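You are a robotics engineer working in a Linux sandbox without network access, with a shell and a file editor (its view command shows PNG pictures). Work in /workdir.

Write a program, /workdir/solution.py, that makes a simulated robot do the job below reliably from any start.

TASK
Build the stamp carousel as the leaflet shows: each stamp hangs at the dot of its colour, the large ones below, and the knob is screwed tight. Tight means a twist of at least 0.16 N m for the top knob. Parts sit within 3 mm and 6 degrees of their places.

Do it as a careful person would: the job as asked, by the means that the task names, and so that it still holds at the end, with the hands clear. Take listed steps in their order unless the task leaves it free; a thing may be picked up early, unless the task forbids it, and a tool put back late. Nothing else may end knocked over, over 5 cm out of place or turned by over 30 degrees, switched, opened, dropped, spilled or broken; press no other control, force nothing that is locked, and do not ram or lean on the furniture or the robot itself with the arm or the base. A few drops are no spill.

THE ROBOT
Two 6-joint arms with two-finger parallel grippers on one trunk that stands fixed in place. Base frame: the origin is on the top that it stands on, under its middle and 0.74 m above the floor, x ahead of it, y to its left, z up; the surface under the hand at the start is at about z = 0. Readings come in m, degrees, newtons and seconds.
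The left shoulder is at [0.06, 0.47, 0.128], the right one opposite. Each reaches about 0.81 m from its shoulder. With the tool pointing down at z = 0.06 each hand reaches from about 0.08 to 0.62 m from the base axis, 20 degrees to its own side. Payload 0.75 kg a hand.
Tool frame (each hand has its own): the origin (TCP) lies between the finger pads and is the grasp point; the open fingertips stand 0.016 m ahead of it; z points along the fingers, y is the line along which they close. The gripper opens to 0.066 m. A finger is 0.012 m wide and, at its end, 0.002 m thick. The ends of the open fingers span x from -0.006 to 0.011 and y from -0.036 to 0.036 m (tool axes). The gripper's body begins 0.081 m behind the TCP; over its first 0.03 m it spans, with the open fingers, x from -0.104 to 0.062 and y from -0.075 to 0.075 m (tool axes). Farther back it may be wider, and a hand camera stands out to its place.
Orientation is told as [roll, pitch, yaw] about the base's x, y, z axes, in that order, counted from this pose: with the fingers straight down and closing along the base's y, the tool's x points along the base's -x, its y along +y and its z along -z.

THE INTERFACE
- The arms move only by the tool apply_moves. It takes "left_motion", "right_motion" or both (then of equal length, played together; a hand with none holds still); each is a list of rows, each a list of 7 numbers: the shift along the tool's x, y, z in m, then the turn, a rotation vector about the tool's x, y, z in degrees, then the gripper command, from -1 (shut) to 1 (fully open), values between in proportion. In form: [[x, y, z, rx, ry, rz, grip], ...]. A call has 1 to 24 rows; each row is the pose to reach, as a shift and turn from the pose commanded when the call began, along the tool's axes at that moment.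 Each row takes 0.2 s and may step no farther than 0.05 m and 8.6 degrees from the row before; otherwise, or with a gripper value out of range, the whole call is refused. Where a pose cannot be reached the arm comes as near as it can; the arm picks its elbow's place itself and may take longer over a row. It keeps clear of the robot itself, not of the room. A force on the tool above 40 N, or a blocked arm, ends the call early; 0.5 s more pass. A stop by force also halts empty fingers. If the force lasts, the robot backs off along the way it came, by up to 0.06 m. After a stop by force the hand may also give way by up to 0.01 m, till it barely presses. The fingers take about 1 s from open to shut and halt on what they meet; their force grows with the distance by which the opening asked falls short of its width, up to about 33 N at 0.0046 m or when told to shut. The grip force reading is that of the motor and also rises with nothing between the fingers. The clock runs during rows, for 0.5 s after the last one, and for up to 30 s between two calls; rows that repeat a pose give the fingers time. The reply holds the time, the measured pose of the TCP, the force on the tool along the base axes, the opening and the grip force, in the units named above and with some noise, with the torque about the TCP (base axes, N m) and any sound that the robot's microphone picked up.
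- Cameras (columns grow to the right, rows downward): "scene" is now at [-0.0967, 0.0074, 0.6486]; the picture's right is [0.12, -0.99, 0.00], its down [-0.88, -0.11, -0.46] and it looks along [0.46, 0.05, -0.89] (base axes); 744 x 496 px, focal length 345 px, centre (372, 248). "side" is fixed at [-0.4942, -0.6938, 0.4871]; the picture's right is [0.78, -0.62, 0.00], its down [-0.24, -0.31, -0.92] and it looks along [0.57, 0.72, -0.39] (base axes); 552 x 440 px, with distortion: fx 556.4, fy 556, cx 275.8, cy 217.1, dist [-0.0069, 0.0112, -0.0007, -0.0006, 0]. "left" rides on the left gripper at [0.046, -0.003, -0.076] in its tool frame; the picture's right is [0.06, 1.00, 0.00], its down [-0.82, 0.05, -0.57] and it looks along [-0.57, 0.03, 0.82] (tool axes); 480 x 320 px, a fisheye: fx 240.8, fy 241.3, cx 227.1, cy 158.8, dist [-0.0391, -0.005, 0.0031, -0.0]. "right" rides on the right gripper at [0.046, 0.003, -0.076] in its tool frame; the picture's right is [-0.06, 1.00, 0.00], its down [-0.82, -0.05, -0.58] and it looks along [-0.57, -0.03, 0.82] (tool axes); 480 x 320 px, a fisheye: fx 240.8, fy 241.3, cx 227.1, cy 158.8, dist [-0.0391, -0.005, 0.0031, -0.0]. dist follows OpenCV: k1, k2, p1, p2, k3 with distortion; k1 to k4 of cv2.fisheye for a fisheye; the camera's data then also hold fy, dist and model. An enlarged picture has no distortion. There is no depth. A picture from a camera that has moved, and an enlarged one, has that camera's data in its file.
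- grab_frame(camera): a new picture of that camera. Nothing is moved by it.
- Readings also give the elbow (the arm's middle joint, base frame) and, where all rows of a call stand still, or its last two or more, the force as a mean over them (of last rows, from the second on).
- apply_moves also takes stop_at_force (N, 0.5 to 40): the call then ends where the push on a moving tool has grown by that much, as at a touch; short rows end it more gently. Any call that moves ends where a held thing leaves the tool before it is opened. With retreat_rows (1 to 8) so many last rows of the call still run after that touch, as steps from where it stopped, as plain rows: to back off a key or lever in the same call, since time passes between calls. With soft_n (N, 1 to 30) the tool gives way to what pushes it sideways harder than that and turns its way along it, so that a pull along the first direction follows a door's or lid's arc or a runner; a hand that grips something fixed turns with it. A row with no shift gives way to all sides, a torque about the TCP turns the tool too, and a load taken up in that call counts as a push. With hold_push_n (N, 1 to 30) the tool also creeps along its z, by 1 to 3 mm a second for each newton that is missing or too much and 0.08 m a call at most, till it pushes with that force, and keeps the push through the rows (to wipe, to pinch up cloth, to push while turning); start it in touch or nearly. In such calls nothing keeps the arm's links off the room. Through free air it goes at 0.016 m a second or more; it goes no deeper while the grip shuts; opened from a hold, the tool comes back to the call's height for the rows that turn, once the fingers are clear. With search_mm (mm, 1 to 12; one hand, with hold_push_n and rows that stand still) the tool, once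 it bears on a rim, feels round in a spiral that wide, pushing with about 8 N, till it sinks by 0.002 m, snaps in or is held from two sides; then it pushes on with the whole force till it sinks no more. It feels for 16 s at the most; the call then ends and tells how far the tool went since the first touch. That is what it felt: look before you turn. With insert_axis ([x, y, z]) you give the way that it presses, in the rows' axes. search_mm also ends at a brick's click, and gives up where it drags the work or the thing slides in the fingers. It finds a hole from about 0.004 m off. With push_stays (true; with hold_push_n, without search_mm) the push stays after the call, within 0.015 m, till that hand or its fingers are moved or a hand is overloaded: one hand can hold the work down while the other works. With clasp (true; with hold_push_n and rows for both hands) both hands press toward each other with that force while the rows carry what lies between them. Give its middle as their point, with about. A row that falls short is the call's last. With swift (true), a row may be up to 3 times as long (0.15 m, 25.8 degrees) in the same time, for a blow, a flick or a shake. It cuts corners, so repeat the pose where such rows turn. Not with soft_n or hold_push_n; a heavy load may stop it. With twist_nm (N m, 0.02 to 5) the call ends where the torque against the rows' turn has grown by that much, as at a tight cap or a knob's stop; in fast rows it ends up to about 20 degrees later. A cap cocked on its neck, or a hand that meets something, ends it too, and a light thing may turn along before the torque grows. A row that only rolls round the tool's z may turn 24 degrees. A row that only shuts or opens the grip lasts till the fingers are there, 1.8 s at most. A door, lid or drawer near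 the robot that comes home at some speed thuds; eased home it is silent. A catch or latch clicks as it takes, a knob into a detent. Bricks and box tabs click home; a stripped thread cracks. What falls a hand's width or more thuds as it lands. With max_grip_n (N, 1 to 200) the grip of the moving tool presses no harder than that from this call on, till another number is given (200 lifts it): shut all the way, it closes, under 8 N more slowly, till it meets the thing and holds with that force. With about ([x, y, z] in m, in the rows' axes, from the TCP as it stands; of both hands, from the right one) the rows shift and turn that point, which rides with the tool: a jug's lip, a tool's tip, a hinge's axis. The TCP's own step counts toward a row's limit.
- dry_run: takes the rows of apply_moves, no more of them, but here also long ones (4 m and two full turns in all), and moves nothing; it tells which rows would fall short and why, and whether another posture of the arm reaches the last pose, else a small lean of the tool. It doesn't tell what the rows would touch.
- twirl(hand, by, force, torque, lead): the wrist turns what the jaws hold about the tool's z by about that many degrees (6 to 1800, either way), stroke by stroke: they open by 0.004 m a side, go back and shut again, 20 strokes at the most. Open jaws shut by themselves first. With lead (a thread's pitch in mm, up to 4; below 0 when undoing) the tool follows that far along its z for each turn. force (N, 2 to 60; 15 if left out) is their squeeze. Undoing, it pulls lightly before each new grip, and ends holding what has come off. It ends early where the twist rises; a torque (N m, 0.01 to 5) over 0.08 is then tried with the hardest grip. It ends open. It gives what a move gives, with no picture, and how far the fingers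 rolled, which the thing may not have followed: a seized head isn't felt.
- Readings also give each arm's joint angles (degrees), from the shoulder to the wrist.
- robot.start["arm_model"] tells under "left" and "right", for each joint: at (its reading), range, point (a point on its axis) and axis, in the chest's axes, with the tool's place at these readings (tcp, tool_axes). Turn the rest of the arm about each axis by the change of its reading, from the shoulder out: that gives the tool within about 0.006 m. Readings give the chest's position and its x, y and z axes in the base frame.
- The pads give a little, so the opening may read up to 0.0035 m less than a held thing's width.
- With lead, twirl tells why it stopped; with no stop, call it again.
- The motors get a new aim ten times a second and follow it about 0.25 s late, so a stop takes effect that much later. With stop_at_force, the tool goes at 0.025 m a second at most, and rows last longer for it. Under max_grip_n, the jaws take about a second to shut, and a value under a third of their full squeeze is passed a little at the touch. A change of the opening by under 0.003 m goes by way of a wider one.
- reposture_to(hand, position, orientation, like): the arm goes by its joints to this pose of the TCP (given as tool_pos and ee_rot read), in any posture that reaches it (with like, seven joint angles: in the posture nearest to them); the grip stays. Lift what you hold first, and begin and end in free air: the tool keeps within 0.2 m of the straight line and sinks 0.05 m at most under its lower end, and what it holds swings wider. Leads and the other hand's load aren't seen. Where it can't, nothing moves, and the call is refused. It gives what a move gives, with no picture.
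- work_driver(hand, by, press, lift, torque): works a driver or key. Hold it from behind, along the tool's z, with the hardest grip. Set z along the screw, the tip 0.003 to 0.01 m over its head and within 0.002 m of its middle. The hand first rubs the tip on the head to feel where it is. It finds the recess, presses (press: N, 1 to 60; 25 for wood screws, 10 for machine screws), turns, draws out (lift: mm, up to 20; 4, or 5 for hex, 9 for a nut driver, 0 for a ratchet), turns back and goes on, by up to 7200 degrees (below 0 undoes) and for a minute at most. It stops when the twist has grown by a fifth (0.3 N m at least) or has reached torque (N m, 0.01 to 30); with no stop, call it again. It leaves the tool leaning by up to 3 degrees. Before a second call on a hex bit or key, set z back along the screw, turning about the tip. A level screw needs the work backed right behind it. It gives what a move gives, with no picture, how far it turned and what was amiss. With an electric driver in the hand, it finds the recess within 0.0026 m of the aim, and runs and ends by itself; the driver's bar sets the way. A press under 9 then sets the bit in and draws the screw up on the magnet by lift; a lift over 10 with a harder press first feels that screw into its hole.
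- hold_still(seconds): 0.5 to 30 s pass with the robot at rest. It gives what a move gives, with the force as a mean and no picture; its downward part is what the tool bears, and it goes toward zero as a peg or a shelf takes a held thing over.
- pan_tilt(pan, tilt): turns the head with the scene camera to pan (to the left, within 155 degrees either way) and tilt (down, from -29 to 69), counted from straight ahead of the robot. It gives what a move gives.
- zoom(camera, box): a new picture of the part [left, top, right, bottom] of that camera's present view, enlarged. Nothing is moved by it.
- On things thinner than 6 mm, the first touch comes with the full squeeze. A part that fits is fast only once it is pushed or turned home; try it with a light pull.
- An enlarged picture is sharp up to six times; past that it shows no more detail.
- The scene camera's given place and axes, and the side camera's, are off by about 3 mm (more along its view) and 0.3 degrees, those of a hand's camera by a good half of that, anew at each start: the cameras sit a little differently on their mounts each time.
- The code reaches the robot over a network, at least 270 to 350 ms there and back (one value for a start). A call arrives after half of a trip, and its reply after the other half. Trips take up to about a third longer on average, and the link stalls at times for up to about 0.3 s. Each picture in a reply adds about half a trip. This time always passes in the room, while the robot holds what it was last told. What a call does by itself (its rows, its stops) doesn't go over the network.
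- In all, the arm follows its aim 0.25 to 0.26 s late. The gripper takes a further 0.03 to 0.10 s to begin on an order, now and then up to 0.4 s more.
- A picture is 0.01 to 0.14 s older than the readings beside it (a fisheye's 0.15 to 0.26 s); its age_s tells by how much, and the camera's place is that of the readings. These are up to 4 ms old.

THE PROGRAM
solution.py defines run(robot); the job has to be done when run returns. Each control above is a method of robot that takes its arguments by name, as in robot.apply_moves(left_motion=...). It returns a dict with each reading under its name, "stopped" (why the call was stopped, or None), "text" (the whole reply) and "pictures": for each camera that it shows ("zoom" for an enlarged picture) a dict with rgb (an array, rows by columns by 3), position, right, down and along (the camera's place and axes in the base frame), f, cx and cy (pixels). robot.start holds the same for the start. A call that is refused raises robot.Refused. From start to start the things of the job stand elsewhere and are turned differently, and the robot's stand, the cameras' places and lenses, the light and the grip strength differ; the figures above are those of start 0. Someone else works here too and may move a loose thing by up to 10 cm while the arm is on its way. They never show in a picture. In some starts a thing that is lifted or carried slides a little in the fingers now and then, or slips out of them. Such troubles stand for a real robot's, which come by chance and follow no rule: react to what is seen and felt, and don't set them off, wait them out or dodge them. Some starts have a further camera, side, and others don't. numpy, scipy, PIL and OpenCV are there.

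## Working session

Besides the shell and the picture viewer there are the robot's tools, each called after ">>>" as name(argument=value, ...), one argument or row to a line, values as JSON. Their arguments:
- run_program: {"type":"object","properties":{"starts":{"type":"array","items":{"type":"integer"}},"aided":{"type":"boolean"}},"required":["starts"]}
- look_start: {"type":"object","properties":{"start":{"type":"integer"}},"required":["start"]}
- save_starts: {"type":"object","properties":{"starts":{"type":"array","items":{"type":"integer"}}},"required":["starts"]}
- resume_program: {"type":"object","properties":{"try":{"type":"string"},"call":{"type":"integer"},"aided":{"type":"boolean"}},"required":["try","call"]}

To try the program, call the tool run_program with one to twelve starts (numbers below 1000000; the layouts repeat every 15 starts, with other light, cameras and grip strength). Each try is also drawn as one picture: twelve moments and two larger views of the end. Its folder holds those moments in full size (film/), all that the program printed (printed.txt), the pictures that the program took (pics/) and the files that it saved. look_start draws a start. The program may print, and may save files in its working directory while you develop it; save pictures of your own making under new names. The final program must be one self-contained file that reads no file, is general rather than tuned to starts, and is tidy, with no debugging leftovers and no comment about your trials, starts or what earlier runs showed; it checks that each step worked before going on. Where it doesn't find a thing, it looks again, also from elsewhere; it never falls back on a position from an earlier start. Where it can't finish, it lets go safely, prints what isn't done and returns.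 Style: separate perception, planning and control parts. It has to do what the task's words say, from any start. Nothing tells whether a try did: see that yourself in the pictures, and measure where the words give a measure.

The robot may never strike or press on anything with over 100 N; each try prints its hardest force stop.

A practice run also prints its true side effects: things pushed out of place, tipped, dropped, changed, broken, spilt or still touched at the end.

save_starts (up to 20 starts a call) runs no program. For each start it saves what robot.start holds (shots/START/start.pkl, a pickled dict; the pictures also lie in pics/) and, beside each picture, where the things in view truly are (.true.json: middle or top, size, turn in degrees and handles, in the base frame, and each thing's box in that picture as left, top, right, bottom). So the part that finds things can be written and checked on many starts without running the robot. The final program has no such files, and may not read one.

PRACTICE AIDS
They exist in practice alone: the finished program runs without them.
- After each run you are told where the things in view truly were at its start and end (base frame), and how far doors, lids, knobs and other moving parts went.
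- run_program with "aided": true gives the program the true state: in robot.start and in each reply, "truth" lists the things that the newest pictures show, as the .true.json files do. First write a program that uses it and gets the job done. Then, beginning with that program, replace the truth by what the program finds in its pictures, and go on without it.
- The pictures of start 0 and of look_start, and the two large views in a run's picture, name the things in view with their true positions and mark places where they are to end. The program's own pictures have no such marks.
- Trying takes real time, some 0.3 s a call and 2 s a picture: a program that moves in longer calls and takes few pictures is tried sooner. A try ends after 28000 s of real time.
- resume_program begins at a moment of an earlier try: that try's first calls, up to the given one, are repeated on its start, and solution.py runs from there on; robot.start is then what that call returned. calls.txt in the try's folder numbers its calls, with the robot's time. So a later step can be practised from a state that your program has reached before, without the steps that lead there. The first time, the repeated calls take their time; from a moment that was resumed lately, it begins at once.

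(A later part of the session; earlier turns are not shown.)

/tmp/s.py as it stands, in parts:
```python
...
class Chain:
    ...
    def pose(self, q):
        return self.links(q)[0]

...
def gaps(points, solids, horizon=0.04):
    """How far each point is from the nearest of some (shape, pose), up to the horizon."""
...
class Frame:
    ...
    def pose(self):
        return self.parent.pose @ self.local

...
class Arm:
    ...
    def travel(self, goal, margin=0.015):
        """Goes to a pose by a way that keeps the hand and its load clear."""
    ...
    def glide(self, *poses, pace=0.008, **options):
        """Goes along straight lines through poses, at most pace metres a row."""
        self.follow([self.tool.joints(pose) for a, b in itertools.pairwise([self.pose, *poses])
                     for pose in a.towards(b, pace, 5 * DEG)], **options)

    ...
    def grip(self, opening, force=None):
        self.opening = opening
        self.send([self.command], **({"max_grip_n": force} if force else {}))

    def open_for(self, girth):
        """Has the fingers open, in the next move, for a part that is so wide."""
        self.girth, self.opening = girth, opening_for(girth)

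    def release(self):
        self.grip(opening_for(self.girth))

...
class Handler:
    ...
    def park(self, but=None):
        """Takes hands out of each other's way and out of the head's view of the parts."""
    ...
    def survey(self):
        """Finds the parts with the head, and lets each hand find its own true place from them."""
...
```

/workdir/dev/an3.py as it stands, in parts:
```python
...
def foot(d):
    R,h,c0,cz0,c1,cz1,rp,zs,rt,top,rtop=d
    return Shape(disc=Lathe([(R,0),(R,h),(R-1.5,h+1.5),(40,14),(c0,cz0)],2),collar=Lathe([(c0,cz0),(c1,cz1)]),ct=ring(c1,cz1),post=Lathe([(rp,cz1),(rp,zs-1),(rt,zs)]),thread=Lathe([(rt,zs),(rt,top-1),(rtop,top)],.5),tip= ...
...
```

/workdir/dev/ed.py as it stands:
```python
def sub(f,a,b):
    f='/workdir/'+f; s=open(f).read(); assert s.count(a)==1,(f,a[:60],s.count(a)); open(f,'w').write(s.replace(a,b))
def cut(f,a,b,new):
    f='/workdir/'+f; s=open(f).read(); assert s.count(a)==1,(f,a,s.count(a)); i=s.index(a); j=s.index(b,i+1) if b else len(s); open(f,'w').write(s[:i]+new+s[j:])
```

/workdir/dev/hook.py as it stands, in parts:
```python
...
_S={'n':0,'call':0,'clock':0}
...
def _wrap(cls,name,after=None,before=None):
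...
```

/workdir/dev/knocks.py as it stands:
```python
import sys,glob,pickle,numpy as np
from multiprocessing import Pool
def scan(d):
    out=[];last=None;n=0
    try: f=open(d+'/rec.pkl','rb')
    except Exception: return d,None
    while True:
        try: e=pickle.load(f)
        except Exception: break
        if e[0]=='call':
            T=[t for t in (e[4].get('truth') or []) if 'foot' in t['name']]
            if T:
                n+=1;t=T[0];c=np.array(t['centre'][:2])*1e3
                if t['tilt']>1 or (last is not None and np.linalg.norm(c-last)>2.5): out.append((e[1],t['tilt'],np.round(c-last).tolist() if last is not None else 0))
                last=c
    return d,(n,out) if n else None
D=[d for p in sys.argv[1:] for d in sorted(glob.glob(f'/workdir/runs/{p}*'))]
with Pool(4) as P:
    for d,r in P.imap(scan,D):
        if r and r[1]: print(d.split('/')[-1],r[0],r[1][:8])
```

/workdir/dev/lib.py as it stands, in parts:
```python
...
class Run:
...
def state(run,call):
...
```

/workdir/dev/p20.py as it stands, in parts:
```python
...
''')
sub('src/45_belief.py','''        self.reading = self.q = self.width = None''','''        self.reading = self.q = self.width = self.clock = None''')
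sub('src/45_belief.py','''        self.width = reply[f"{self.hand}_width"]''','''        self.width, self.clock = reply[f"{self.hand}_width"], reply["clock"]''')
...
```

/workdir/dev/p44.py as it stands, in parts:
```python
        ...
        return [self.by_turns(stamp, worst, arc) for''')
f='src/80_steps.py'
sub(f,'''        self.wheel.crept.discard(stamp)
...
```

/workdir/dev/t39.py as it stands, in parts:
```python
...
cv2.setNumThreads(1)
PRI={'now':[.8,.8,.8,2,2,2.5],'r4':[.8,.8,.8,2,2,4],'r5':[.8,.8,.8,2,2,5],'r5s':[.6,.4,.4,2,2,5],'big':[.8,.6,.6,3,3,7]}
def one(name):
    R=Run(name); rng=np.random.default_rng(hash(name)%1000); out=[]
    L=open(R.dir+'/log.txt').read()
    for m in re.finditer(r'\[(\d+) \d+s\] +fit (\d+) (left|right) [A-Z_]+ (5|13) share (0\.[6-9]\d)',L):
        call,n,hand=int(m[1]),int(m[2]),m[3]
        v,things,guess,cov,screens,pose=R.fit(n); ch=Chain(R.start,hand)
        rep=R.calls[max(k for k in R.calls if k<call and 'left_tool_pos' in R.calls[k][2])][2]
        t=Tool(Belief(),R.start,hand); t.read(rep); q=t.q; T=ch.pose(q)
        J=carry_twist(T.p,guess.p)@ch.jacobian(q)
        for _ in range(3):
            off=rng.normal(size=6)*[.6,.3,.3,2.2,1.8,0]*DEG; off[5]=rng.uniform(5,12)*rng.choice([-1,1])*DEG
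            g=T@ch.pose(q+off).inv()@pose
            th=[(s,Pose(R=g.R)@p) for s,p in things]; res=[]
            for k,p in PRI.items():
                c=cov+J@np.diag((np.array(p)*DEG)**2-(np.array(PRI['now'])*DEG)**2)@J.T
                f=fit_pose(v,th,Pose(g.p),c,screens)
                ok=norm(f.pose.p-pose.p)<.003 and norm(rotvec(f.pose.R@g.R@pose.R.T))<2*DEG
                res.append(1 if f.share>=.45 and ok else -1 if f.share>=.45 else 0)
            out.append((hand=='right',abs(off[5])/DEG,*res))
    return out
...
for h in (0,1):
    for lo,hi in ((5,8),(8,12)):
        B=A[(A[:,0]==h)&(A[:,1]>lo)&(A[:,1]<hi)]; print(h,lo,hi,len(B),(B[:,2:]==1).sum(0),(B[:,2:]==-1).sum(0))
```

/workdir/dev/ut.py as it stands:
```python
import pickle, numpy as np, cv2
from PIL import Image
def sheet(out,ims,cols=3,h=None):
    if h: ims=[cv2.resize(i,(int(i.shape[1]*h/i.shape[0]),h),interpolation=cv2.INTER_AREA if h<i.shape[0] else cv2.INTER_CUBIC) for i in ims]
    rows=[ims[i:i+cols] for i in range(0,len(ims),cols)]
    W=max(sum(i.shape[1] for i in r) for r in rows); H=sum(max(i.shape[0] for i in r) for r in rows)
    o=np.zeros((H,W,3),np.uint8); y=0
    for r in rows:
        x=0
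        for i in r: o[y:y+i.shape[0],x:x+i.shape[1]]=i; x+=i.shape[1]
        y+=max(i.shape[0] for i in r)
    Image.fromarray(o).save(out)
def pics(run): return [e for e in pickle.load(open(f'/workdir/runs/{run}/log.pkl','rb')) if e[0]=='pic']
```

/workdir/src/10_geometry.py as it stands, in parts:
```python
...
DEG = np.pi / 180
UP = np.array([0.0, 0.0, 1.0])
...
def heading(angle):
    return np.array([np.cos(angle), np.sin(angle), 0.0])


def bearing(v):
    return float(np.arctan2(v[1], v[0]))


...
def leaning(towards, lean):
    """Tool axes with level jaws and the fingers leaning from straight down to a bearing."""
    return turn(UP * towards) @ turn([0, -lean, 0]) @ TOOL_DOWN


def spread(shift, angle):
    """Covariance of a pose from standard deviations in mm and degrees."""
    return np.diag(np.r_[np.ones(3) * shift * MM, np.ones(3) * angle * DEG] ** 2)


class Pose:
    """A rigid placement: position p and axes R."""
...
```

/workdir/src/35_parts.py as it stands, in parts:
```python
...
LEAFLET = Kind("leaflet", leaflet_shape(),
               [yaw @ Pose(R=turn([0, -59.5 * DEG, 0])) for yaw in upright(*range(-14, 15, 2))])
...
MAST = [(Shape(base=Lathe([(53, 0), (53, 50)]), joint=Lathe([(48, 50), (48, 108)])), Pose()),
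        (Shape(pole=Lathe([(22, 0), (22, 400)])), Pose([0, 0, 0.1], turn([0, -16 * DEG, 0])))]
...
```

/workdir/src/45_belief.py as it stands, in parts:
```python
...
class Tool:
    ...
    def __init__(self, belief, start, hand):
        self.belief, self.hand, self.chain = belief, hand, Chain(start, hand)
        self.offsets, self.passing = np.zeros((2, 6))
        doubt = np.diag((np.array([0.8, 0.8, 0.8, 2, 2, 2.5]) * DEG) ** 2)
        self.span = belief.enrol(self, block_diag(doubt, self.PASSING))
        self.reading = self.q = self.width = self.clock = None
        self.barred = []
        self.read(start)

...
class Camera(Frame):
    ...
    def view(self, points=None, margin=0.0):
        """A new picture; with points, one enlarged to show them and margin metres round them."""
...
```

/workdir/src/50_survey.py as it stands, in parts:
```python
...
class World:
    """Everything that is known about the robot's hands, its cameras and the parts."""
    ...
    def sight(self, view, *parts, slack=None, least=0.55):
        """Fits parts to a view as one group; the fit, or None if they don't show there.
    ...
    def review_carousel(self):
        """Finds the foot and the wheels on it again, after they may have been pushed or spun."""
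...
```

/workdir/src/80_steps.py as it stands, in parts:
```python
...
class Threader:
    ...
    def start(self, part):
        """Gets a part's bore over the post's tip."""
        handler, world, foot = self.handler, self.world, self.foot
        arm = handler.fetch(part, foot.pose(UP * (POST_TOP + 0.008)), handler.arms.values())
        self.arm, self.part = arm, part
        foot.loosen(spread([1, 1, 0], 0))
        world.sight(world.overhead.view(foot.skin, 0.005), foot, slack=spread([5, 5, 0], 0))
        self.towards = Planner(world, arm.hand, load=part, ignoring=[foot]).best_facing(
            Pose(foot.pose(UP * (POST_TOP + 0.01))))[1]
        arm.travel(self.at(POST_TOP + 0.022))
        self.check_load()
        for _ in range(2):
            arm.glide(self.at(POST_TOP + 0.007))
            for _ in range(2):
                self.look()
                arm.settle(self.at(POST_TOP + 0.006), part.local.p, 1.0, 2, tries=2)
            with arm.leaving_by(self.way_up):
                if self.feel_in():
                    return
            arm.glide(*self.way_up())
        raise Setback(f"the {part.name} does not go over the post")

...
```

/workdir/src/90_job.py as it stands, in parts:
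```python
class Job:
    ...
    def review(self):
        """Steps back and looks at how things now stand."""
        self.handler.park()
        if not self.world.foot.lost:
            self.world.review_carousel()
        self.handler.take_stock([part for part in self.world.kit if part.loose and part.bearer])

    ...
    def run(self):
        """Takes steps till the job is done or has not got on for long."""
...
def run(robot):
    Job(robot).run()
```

```bash
cd /workdir && for r in 029 030 042 044; do echo $r $(cat runs/${r}_*/log.txt | grep -c "UNSEEN foot scene") $(cat runs/${r}_*/log.txt | grep -c "seen foot scene") $(cat runs/${r}_*/log.txt | grep -c "UNSEEN foot [lr]"); done; cat runs/042_*/log.txt | grep "scene FOOT" | awk '{print $9, $11}' | sort -n | head -8; grep -n "== thread\|scene FOOT\|== start_knob" runs/042_start80/log.txt | cut -c1-130; sed -n 120,160p dev/hook.py; cat runs/042_*/log.txt | grep -i "leaflet" | head; cd dev; python3 - <<'E'
from lib import *
for d in sorted(glob.glob('/workdir/runs/042_*')):
    R=Run(d.split('/')[-1]); c=[e[1] for e in R.other if e[0]=='state'][0]; w=state(R,c).world
    print(d[-2:],w.foot.pose.p*1e3,w.leaflet.pose.p*1e3,round(w.leaflet.pose.yaw/DEG),w.leaflet.lost, gaps(w.foot.skin,[(LEAFLET.shape,w.leaflet.pose)],.3).min()*1e3)
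E
```

```text
029 12 142 72
030 10 116 58
042 12 146 66
044 6 166 47
0.00 0
0.00 0
0.00 0
0.00 0
0.00 0
0.00 0
0.00 0
0.00 0
36:[19 40s] == thread short sleeve
39:[22 45s]       fit 71 scene FOOT 1 share 0.92 n 403 [-1.   0.4  1.6] [-0.2  0.   0. ] chi 1 0.1s
50:[30 57s]       fit 91 scene FOOT 1 share 0.92 n 403 [-0.7 -0.   1.7] [-0.1  0.   0. ] chi 1 0.1s
90:[56 95s] == thread large wheel
91:[57 95s]       fit 103 scene FOOT 1 share 0.91 n 345 [-0.2 -0.   0.7] [-0.1  0.   0. ] chi 0 0.1s
102:[65 107s]       fit 122 scene FOOT 1 share 0.90 n 342 [-0.3 -0.1  0.9] [-0.1  0.   0. ] chi 0 0.1s
407:[248 391s]       fit 280 scene FOOT 1 share 0.87 n 165 [0.4 0.5 0.3] [-0.1  0.1 -0. ] chi 0 0.1s
431:[251 391s] == thread long sleeve
432:[252 391s]       fit 322 scene FOOT 1 share 0.88 n 166 [ 0.1 -0.2  0.1] [-0.  0. -0.] chi 0 0.2s
445:[260 409s]       fit 348 scene FOOT 1 share 0.84 n 159 [ 0.1 -0.1  0.1] [-0.  0. -0.] chi 0 0.1s
446:[260 409s]       fit 349 scene FOOT 1 share 0.84 n 159 [ 0.1 -0.2  0.1] [-0.  0. -0.] chi 0 0.1s
484:[284 442s] == thread small wheel
485:[285 442s]       fit 361 scene FOOT 1 share 0.79 n 105 [ 0.1  0.2 -0. ] [-0.  0. -0.] chi 0 0.1s
486:[285 442s]       fit 362 scene FOOT 1 share 0.80 n 106 [ 0.2  0.2 -0.1] [-0.  0. -0.] chi 0 0.1s
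499:[293 456s]       fit 387 scene FOOT 1 share 0.80 n 107 [ 0.1 -0.1  0.1] [-0.  0. -0.] chi 0 0.2s
500:[293 456s]       fit 388 scene FOOT 1 share 0.80 n 107 [ 0.1 -0.1  0. ] [-0.  0. -0.] chi 0 0.1s
737:[430 664s]       fit 478 scene FOOT 1 share 0.82 n 90 [-0.2  0.5 -0.1] [-0. -0.  0.] chi 0 0.2s
738:[430 664s]       fit 479 scene FOOT 1 share 0.81 n 92 [-0.4  0.6 -0. ] [0. 0. 0.] chi 0 0.1s
785:[451 698s]       fit 528 scene FOOT 1 share 0.79 n 89 [ 0.1 -0.2  0.1] [0. 0. 0.] chi 0 0.1s
786:[451 698s]       fit 529 scene FOOT 1 share 0.81 n 88 [ 0.2 -0.2  0. ] [-0. -0.  0.] chi 0 0.1s
794:[453 698s] == start_knob
805:[461 715s]       fit 567 scene FOOT 1 share 0.84 n 95 [-0.   0.   0.2] [-0.  0. -0.] chi 0 0.2s
806:[461 715s]       fit 568 scene FOOT 1 share 0.84 n 95 [0.  0.  0.2] [-0. -0. -0.] chi 0 0.1s
962:[562 870s]       fit 610 scene FOOT 1 share 0.00 n 0 [0. 0. 0.] [0. 0. 0.] chi 0 0.0s
963:[562 870s]       fit 611 scene FOOT 1 share 0.00 n 0 [0. 0. 0.] [0. 0. 0.] chi 0 0.0s
965:[563 870s]       fit 612 scene FOOT 6 share 0.83 n 542 [-2.5 -0.4 -0.1] [ 0.1 -0.  -2.3] chi 5 0.3s
966:[563 870s]       fit 613 scene FOOT 6 share 0.81 n 528 [-2.6 -0.4  0. ] [ 0.1 -0.  -2.3] chi 1 0.2s
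    job.troubles=(Setback,R.Refused,ValueError); job.__dict__.setdefault('measured',[])
    for w in job.world.wheels: w.__dict__.setdefault('crept',set())
    for t in job.world.tools.values(): t.__dict__.setdefault('barred',[])
    for a in job.handler.arms.values(): a.tool.clock=R.start['clock']; a.__dict__.setdefault('girth',a.load.kind.grip_width*MM if a.load else .02)
def _traced(cls,name):
    g=getattr(cls,name)
    def f(*a,**k):
        try: return g(*a,**k)
        except ValueError: log(_tb.format_exc()); raise
    setattr(cls,name,f)
for _n in ('thread','hang_next','inspect','start_knob','recover','tighten'): _traced(Job,_n)
_traced(Handler,'survey')
_wrap(Handler,'take',before=lambda s,a,p,g,**k: p.standing or log('    grasp w %.1f lean %.0f'%(g.width*1e3,180-g.pose.tilt/DEG)))
def run(robot):
    R=_Robot(robot)
    try:
        if '_STATES' in globals(): _,_CALL,_STATE=min(_STATES,key=lambda s:norm(np.r_[R.start['left_tool_pos'],R.start['right_tool_pos'],R.start['clock']/1000]-s[0])); _S['call']=_CALL; job=_Un(_io.BytesIO(_zl.decompress(_b64.b64decode(_STATE)))).load(); _patch(job,R)
        else: job=Job(R)
        globals().get('experiment',Job.run)(job); _snap('end')(job)
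    except Exception: log(_tb.format_exc()); print(_tb.format_exc()[-300:])
    log('cpu',_time.process_time())
73 [137.69   7.63   0.04] [302. -18.   0.] 0 False 103.17589363790678
74 [167.56  15.58  -0.  ] [306. -98.   0.] -4 False 85.0060657184433
75 [145.87 -28.03   0.  ] [270.  50.   0.] 0 False 62.992528163498555
76 [136.59  -4.45   0.  ] [306. -38.   0.] 2 False 107.03222961131529
77 [156.84 -37.03  -0.01] [278. -14.   0.] 4 False 61.45414588700597
78 [126.66  18.19  -0.  ] [306. -78.   0.] 6 False 107.1861031956676
79 [147.85  24.66   0.02] [294. -90.   0.] -10 False 102.76529614214265
80 [143.7    7.31   0.01] [286.  -2.   0.] 0 False 81.16748372246448
81 [143.36 -38.21   0.  ] [314. -46.   0.] 6 False 107.77632190575065
82 [160.6  -26.24  -0.  ] [306.  10.   0.] 6 False 87.27656638305955
83 [173.67  12.78   0.01] [306.  10.   0.] 0 False 71.1892475107486
84 [163.47 -48.68   0.02] [310.  -2.   0.] -10 False 75.12157039322294
```

```bash
cd /workdir/dev && cat > p47.py <<'E'
from ed import *
sub('src/45_belief.py','[0.8, 0.8, 0.8, 2, 2, 2.5]','[0.8, 0.8, 0.8, 2.5, 2.5, 5]')
sub('src/80_steps.py','''        world.sight(world.overhead.view(foot.skin, 0.005), foot, slack=spread([5, 5, 0], 0))
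''','''        if not world.sight(world.overhead.view(foot.skin, 0.005), foot, slack=spread([5, 5, 0], 0)):
            handler.park()
            world.review_carousel()
''')
E
python3 p47.py; cat > e20.py <<'E'


def experiment(job):
    rng=np.random.default_rng(int(np.asarray(_S['robot'].start['left_wrist_force']).dot([1e3,1e4,1e5])+_S['robot'].start['left_tool_pos'][0]*1e7)%2**31)
    H=job.handler; w=job.world; H.survey(); job.review(); foot=w.foot; arm=H.arms['right']
    others=[(p.shape,p.pose) for p in w.kit if p is not foot]; C=[]
    while len(C)<4:
        d=rng.uniform(.03,.1)*heading(rng.uniform(0,7)); S=foot.skin+d
        if gaps(S,others,.1).min()>.022 and gaps(S,[*MAST,(LEAFLET.shape,w.leaflet.pose)]).min()>.008: C.append(d)
    d=max(C,key=norm); late=rng.random()<.65; print('moved by',np.round(d*1e3),'late' if late else 'early')
    R=leaning(bearing(foot.pose.p-arm.chain.shoulder),40*DEG); pose=Pose(foot.pose(UP*.12)-R@np.array([.0024,0,.003]),R)
    arm.open_for(.02); arm.travel(pose+-.04*pose.axis); arm.glide(pose); arm.grip(0,33)
    arm.glide(pose+UP*.022,pose+UP*.022+d,pose+d,pace=.004); arm.release(); arm.glide(arm.pose+-.04*pose.axis)
    old=foot.local; foot.local=old+d; H.park(); foot.local=old
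    stale=[1]; sight=World.sight
    World.sight=lambda W,v,*p,**k: True if stale and v.camera.name=='scene' and p[0] is foot else sight(W,v,*p,**k)
    if late: _wrap(Threader,'look',before=lambda *a: stale.clear())
    else: _wrap(Handler,'fetch',lambda *a: stale.clear())
    job.run()
E
sed -i "s/'big':\[.8,.6,.6,3,3,7\]/'new':[.8,.8,.8,2.5,2.5,5]/; s/'r4':\[[^]]*\],'r5':\[[^]]*\],'r5s':\[[^]]*\],//; s/rng.uniform(5,12)/rng.uniform(0,14)/; s/((5,8),(8,12))/((0,8),(8,14))/; s/range(3)/range(8)/" t39.py; OMP_NUM_THREADS=1 python3 t39.py; cd ..; ./mk dev/e20.py
```

```text
['now', 'new'] 126.59798979759216
0 0 8 49 [49 49] [0 0]
0 8 14 47 [13 47] [0 0]
1 0 8 53 [51 53] [1 0]
1 8 14 35 [ 9 35] [0 0]
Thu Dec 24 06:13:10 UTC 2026
```

>>> run_program(
  starts=[96,2,3,8,14,15],
  aided=true,
)

```text
start 96: the program ran to its end; ended at 919 s after 590 calls; force stops 0; side effects: none; picture: runs/048_start96/film.png
truly, at the start (base frame, m): carousel foot middle [0.145, -0.037, 0.09], turned -83.0 degrees; short sleeve middle [0.199, 0.141, 0.032], turned -92.0 degrees; large wheel middle [0.147, 0.269, 0.018], turned -67.0 degrees; large stamp middle [0.154, -0.229, 0.035], turned -92.0 degrees; large stamp middle [0.022, -0.283, 0.035], turned -92.0 degrees; large stamp middle [0.085, -0.344, 0.035], turned -92.0 degrees; large stamp middle [0.221, -0.173, 0.035], turned -92.0 degrees; large stamp middle [0.091, -0.168, 0.035], turned -92.0 degrees; large stamp middle [0.217, -0.29, 0.035], turned -92.0 degrees; large stamp middle [0.024, -0.224, 0.035], turned -92.0 degrees; large stamp middle [0.152, -0.287, 0.035], turned -92.0 degrees; long sleeve middle [0.137, 0.141, 0.037], turned -92.0 degrees; small wheel middle [0.026, 0.178,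 0.018], turned -67.0 degrees; small stamp middle [0.02, -0.341, 0.035], turned -92.0 degrees; small stamp middle [0.089, -0.227, 0.035], turned -92.0 degrees; small stamp middle [0.026, -0.166, 0.035], turned -92.0 degrees
truly, at the end (base frame, m): carousel foot middle [0.218, -0.074, 0.09], turned -87.0 degrees; short sleeve middle [0.218, -0.074, 0.046], turned -84.0 degrees; large wheel middle [0.218, -0.074, 0.08], turned -138.0 degrees; large stamp middle [0.174, -0.023, 0.069], turned 129.0 degrees; large stamp middle [0.151, -0.069, 0.069], turned 160.0 degrees; large stamp middle [0.168, -0.118, 0.069], turned -9.0 degrees; large stamp middle [0.213, -0.14, 0.069], turned -135.0 degrees; large stamp middle [0.262, -0.123, 0.069], turned -62.0 degrees; large stamp middle [0.284, -0.078, 0.069], turned 16.0 degrees; large stamp middle [0.268, -0.03, 0.069], turned 11.0 degrees; large stamp middle [0.222, -0.007, 0.069], turned 91.0 degrees; long sleeve middle [0.218, -0.074, 0.119], turned -100.0 degrees; small wheel middle [0.217, -0.074, 0.158], turned 83.0 degrees; small stamp middle [0.254, -0.079, 0.147], turned 0.0 degrees; small stamp middle [0.233, -0.04, 0.147], turned 98.0 degrees; small stamp middle [0.189, -0.049, 0.147], turned 169.0 degrees
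moved by [ 74. -29.   0.] late
Setback: the post does not show under the short sleeve
The carousel is built, its knob tight.

start 2: the program ran to its end; ended at 897 s after 584 calls; force stops 0; side effects: none; picture: runs/048_start2/film.png
truly, at the start (base frame, m): carousel foot middle [0.16, -0.04, 0.09], turned -93.0 degrees; short sleeve middle [0.188, 0.142, 0.032], turned -94.0 degrees; large wheel middle [0.141, 0.272, 0.018], turned -69.0 degrees; large stamp middle [0.143, -0.217, 0.035], turned -88.0 degrees; large stamp middle [0.015, -0.279, 0.035], turned -88.0 degrees; large stamp middle [0.081, -0.335, 0.035], turned -88.0 degrees; large stamp middle [0.206, -0.156, 0.035], turned -88.0 degrees; large stamp middle [0.076, -0.16, 0.035], turned -88.0 degrees; large stamp middle [0.21, -0.273, 0.035], turned -88.0 degrees; large stamp middle [0.013, -0.22, 0.035], turned -88.0 degrees; large stamp middle [0.145, -0.275, 0.035], turned -88.0 degrees; long sleeve middle [0.126, 0.145, 0.037], turned -94.0 degrees; small wheel middle [0.017, 0.187, 0.018], turned -69.0 degrees; small stamp middle [0.016, -0.337, 0.035], turned -88.0 degrees; small stamp middle [0.078, -0.219, 0.035], turned -88.0 degrees; small stamp middle [0.011, -0.162, 0.035], turned -88.0 degrees
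truly, at the end (base frame, m): carousel foot middle [0.201, -0.019, 0.09], turned -94.0 degrees; short sleeve middle [0.201, -0.019, 0.046], turned -93.0 degrees; large wheel middle [0.201, -0.019, 0.08], turned -130.0 degrees; large stamp middle [0.15, 0.024, 0.069], turned 133.0 degrees; large stamp middle [0.134, -0.024, 0.069], turned 147.0 degrees; large stamp middle [0.159, -0.07, 0.069], turned -5.0 degrees; large stamp middle [0.206, -0.085, 0.069], turned -86.0 degrees; large stamp middle [0.252, -0.062, 0.069], turned -63.0 degrees; large stamp middle [0.267, -0.013, 0.069], turned 16.0 degrees; large stamp middle [0.243, 0.032, 0.069], turned 13.0 degrees; large stamp middle [0.195, 0.047, 0.069], turned 94.0 degrees; long sleeve middle [0.201, -0.019, 0.119], turned -99.0 degrees; small wheel middle [0.2, -0.019, 0.158], turned 95.0 degrees; small stamp middle [0.237, -0.016, 0.147], turned -5.0 degrees; small stamp middle [0.208, 0.017, 0.147], turned 117.0 degrees; small stamp middle [0.168, 0.0, 0.147], turned 178.0 degrees
moved by [43. 27.  0.] late
Setback: the post does not show under the short sleeve
The carousel is built, its knob tight.

start 3: the program ran to its end; ended at 926 s after 581 calls; force stops 0; side effects: none; picture: runs/048_start3/film.png
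truly, at the start (base frame, m): carousel foot middle [0.131, 0.017, 0.09], turned -82.0 degrees; short sleeve middle [0.211, 0.17, 0.032], turned -81.0 degrees; large wheel middle [0.137, 0.286, 0.018], turned -56.0 degrees; large stamp middle [0.137, -0.195, 0.035], turned -84.0 degrees; large stamp middle [0.014, -0.266, 0.035], turned -84.0 degrees; large stamp middle [0.084, -0.317, 0.035], turned -84.0 degrees; large stamp middle [0.196, -0.13, 0.035], turned -84.0 degrees; large stamp middle [0.067, -0.143, 0.035], turned -84.0 degrees; large stamp middle [0.208, -0.246, 0.035], turned -84.0 degrees; large stamp middle [0.008, -0.207, 0.035], turned -84.0 degrees; large stamp middle [0.143, -0.253, 0.035], turned -84.0 degrees; long sleeve middle [0.15, 0.159, 0.037], turned -81.0 degrees; small wheel middle [0.035, 0.176, 0.018], turned -56.0 degrees; small stamp middle [0.019, -0.324, 0.035], turned -84.0 degrees; small stamp middle [0.073, -0.201, 0.035], turned -84.0 degrees; small stamp middle [0.002, -0.149, 0.035], turned -84.0 degrees
truly, at the end (base frame, m): carousel foot middle [0.186, -0.019, 0.09], turned -86.0 degrees; short sleeve middle [0.186, -0.019, 0.046], turned -93.0 degrees; large wheel middle [0.186, -0.019, 0.08], turned -85.0 degrees; large stamp middle [0.119, -0.024, 0.069], turned 179.0 degrees; large stamp middle [0.145, -0.07, 0.069], turned -110.0 degrees; large stamp middle [0.193, -0.085, 0.069], turned -94.0 degrees; large stamp middle [0.238, -0.061, 0.069], turned -38.0 degrees; large stamp middle [0.252, -0.012, 0.069], turned -15.0 degrees; large stamp middle [0.229, 0.033, 0.069], turned 63.0 degrees; large stamp middle [0.181, 0.048, 0.069], turned 64.0 degrees; large stamp middle [0.135, 0.024, 0.069], turned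 140.0 degrees; long sleeve middle [0.186, -0.019, 0.119], turned -94.0 degrees; small wheel middle [0.186, -0.019, 0.158], turned -126.0 degrees; small stamp middle [0.156, 0.003, 0.147], turned 110.0 degrees; small stamp middle [0.157, -0.041, 0.147], turned -96.0 degrees; small stamp middle [0.198, -0.054, 0.147], turned -123.0 degrees
moved by [ 55. -30.   0.] early
The carousel is built, its knob tight.

start 8: the program ran to its end; ended at 907 s after 604 calls; force stops 0; side effects: none; picture: runs/048_start8/film.png
truly, at the start (base frame, m): carousel foot middle [0.173, 0.015, 0.09], turned -81.0 degrees; short sleeve middle [0.213, 0.153, 0.032], turned -85.0 degrees; large wheel middle [0.146, 0.274, 0.018], turned -60.0 degrees; large stamp middle [0.128, -0.205, 0.035], turned -84.0 degrees; large stamp middle [0.004, -0.275, 0.035], turned -84.0 degrees; large stamp middle [0.074, -0.327, 0.035], turned -84.0 degrees; large stamp middle [0.187, -0.14, 0.035], turned -84.0 degrees; large stamp middle [0.058, -0.153, 0.035], turned -84.0 degrees; large stamp middle [0.198, -0.257, 0.035], turned -84.0 degrees; large stamp middle [-0.002, -0.217, 0.035], turned -84.0 degrees; large stamp middle [0.133, -0.263, 0.035], turned -84.0 degrees; long sleeve middle [0.152, 0.146, 0.037], turned -85.0 degrees; small wheel middle [0.037, 0.17, 0.018], turned -60.0 degrees; small stamp middle [0.01, -0.334, 0.035], turned -84.0 degrees; small stamp middle [0.063, -0.211, 0.035], turned -84.0 degrees; small stamp middle [-0.007, -0.159, 0.035], turned -84.0 degrees
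truly, at the end (base frame, m): carousel foot middle [0.216, -0.039, 0.09], turned -83.0 degrees; short sleeve middle [0.216, -0.039, 0.046], turned -102.0 degrees; large wheel middle [0.216, -0.039, 0.08], turned -45.0 degrees; large stamp middle [0.169, -0.085, 0.069], turned -86.0 degrees; large stamp middle [0.216, -0.105, 0.069], turned -125.0 degrees; large stamp middle [0.264, -0.086, 0.069], turned 87.0 degrees; large stamp middle [0.283, -0.038, 0.069], turned 43.0 degrees; large stamp middle [0.263, 0.008, 0.069], turned 79.0 degrees; large stamp middle [0.217, 0.028, 0.069], turned 155.0 degrees; large stamp middle [0.169, 0.008, 0.069], turned 152.0 degrees; large stamp middle [0.15, -0.038, 0.069], turned -124.0 degrees; long sleeve middle [0.216, -0.039, 0.119], turned -95.0 degrees; small wheel middle [0.216, -0.04, 0.158], turned -128.0 degrees; small stamp middle [0.187, -0.017, 0.147], turned 104.0 degrees; small stamp middle [0.185, -0.06, 0.147], turned -99.0 degrees; small stamp middle [0.226, -0.076, 0.147], turned -119.0 degrees
moved by [ 44. -50.   0.] late
Setback: the post does not show under the short sleeve
The carousel is built, its knob tight.

start 14: the program ran to its end; ended at 971 s after 617 calls; force stops 0; side effects: none; picture: runs/048_start14/film.png
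truly, at the start (base frame, m): carousel foot middle [0.165, 0.016, 0.09], turned -88.0 degrees; short sleeve middle [0.186, 0.156, 0.032], turned -97.0 degrees; large wheel middle [0.145, 0.287, 0.018], turned -72.0 degrees; large stamp middle [0.143, -0.223, 0.035], turned -88.0 degrees; large stamp middle [0.014, -0.286, 0.035], turned -88.0 degrees; large stamp middle [0.081, -0.342, 0.035], turned -88.0 degrees; large stamp middle [0.206, -0.163, 0.035], turned -88.0 degrees; large stamp middle [0.076, -0.167, 0.035], turned -88.0 degrees; large stamp middle [0.209, -0.28, 0.035], turned -88.0 degrees; large stamp middle [0.013, -0.227, 0.035], turned -88.0 degrees; large stamp middle [0.144, -0.282, 0.035], turned -88.0 degrees; long sleeve middle [0.124, 0.161, 0.037], turned -97.0 degrees; small wheel middle [0.017, 0.208, 0.018], turned -72.0 degrees; small stamp middle [0.016, -0.344, 0.035], turned -88.0 degrees; small stamp middle [0.078, -0.225, 0.035], turned -88.0 degrees; small stamp middle [0.011, -0.169, 0.035], turned -88.0 degrees
truly, at the end (base frame, m): carousel foot middle [0.224, 0.056, 0.09], turned -93.0 degrees; short sleeve middle [0.224, 0.056, 0.046], turned -90.0 degrees; large wheel middle [0.224, 0.056, 0.08], turned -134.0 degrees; large stamp middle [0.176, 0.103, 0.069], turned 128.0 degrees; large stamp middle [0.157, 0.056, 0.069], turned 145.0 degrees; large stamp middle [0.178, 0.009, 0.069], turned -8.0 degrees; large stamp middle [0.225, -0.01, 0.069], turned -89.0 degrees; large stamp middle [0.271, 0.01, 0.069], turned -63.0 degrees; large stamp middle [0.29, 0.058, 0.069], turned 15.0 degrees; large stamp middle [0.27, 0.104, 0.069], turned 9.0 degrees; large stamp middle [0.223, 0.123, 0.069], turned 89.0 degrees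; long sleeve middle [0.224, 0.056, 0.119], turned -95.0 degrees; small wheel middle [0.223, 0.056, 0.158], turned 96.0 degrees; small stamp middle [0.261, 0.059, 0.147], turned -28.0 degrees; small stamp middle [0.231, 0.092, 0.147], turned 122.0 degrees; small stamp middle [0.192, 0.075, 0.147], turned -179.0 degrees
moved by [68. 45.  0.] late
Setback: the post does not show under the short sleeve
The carousel is built, its knob tight.

start 15: the program ran to its end; ended at 939 s after 582 calls; force stops 0; side effects: none; picture: runs/048_start15/film.png
truly, at the start (base frame, m): carousel foot middle [0.144, -0.024, 0.09], turned -67.0 degrees; short sleeve middle [0.199, 0.157, 0.032], turned -89.0 degrees; large wheel middle [0.141, 0.283, 0.018], turned -64.0 degrees; large stamp middle [0.138, -0.228, 0.035], turned -88.0 degrees; large stamp middle [0.01, -0.291, 0.035], turned -88.0 degrees; large stamp middle [0.077, -0.347, 0.035], turned -88.0 degrees; large stamp middle [0.201, -0.168, 0.035], turned -88.0 degrees; large stamp middle [0.071, -0.172, 0.035], turned -88.0 degrees; large stamp middle [0.205, -0.285, 0.035], turned -88.0 degrees; large stamp middle [0.008, -0.232, 0.035], turned -88.0 degrees; large stamp middle [0.14, -0.287, 0.035], turned -88.0 degrees; long sleeve middle [0.137, 0.154, 0.037], turned -89.0 degrees; small wheel middle [0.024, 0.187, 0.018], turned -64.0 degrees; small stamp middle [0.012, -0.349, 0.035], turned -88.0 degrees; small stamp middle [0.073, -0.23, 0.035], turned -88.0 degrees; small stamp middle [0.006, -0.174, 0.035], turned -88.0 degrees
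truly, at the end (base frame, m): carousel foot middle [0.195, 0.041, 0.09], turned -68.0 degrees; short sleeve middle [0.195, 0.041, 0.046], turned -90.0 degrees; large wheel middle [0.195, 0.041, 0.08], turned -131.0 degrees; large stamp middle [0.145, 0.086, 0.069], turned 133.0 degrees; large stamp middle [0.128, 0.037, 0.069], turned 144.0 degrees; large stamp middle [0.152, -0.008, 0.069], turned 13.0 degrees; large stamp middle [0.2, -0.024, 0.069], turned -83.0 degrees; large stamp middle [0.245, -0.002, 0.069], turned -61.0 degrees; large stamp middle [0.261, 0.047, 0.069], turned 18.0 degrees; large stamp middle [0.238, 0.092, 0.069], turned 15.0 degrees; large stamp middle [0.191, 0.108, 0.069], turned 96.0 degrees; long sleeve middle [0.195, 0.041, 0.119], turned -91.0 degrees; small wheel middle [0.195, 0.041, 0.158], turned -127.0 degrees; small stamp middle [0.165, 0.063, 0.147], turned 97.0 degrees; small stamp middle [0.164, 0.02, 0.147], turned -96.0 degrees; small stamp middle [0.206, 0.005, 0.147], turned -119.0 degrees
moved by [54. 74.  0.] late
Setback: the post does not show under the short sleeve
The carousel is built, its knob tight.
```

```bash
cd /workdir/dev && python3 knocks.py 048 2>&1 | cut -c1-200 | tail -12; cd ..; cat src/*.py > solution.py && python3 dev/lint.py | grep -v attrs; cp solution.py old/solution_049.py; cp -r src old/src11; cat dev/audit.py
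```

```text
048_start14 617 [(28, 0, [52.0, 31.0]), (29, 3, [12.0, 12.0]), (30, 0, [-2.0, -4.0])]
048_start15 582 [(28, 0, [41.0, 49.0]), (29, 4, [13.0, 23.0]), (30, 0, [-2.0, -6.0])]
048_start2 584 [(28, 2, [42.0, 23.0]), (29, 3, [0.0, 1.0]), (30, 0, [-1.0, -4.0])]
048_start3 581 [(28, 1, [56.0, -36.0]), (29, 2, [1.0, 3.0]), (30, 0, [-2.0, -3.0])]
048_start8 604 [(28, 0, [45.0, -56.0]), (29, 2, [1.0, 3.0]), (30, 0, [-1.0, -3.0])]
048_start96 590 [(28, 0, [64.0, -35.0]), (29, 0, [8.0, -1.0])]
unused globals set()
defs unused []
long []
import sys,glob,re
from lib import *
ims=[]
for d in sorted(glob.glob(f'/workdir/runs/{sys.argv[1]}*')):
    R=Run(d.split('/')[-1]); L=open(d+'/log.txt').read()
    for w in ('large','small'):
        m=re.findall(r'\[(\d+) \d+s\] == inspect '+w,L)
        if not m: continue
        c=int(m[-1]); k=[k for k in R.kw if k>c and R.kw[k]['camera']=='scene'][0]
        p=R.pic(k); im=p['rgb']; h,wd=im.shape[:2]
        f=[f for f in R.fits.values() if f[0]==k][-1]
        v=View(p); v.pose=Pose(f[1]['p'],f[1]['R']); c0=f[3]['p']+[0,0,.012]; u=v.project(c0); r=int((0.088 if w=='large' else 0.056)*v.focal[0]/norm(c0-v.pose.p))
        im=cv2.getRectSubPix(im,(2*r,2*r),tuple(map(float,u))); im=cv2.resize(im,(330,330),interpolation=cv2.INTER_CUBIC)
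        im=(255*(im/255.)**.8).astype(np.uint8); cv2.putText(im,d[-2:],(3,18),0,.6,(0,255,255),2); ims.append(im)
while len(ims)%5: ims.append(ims[0]*0)
from PIL import Image
Image.fromarray(np.vstack([np.hstack(ims[i:i+5]) for i in range(0,len(ims),5)])).save('/workdir/pics/a.png')
```

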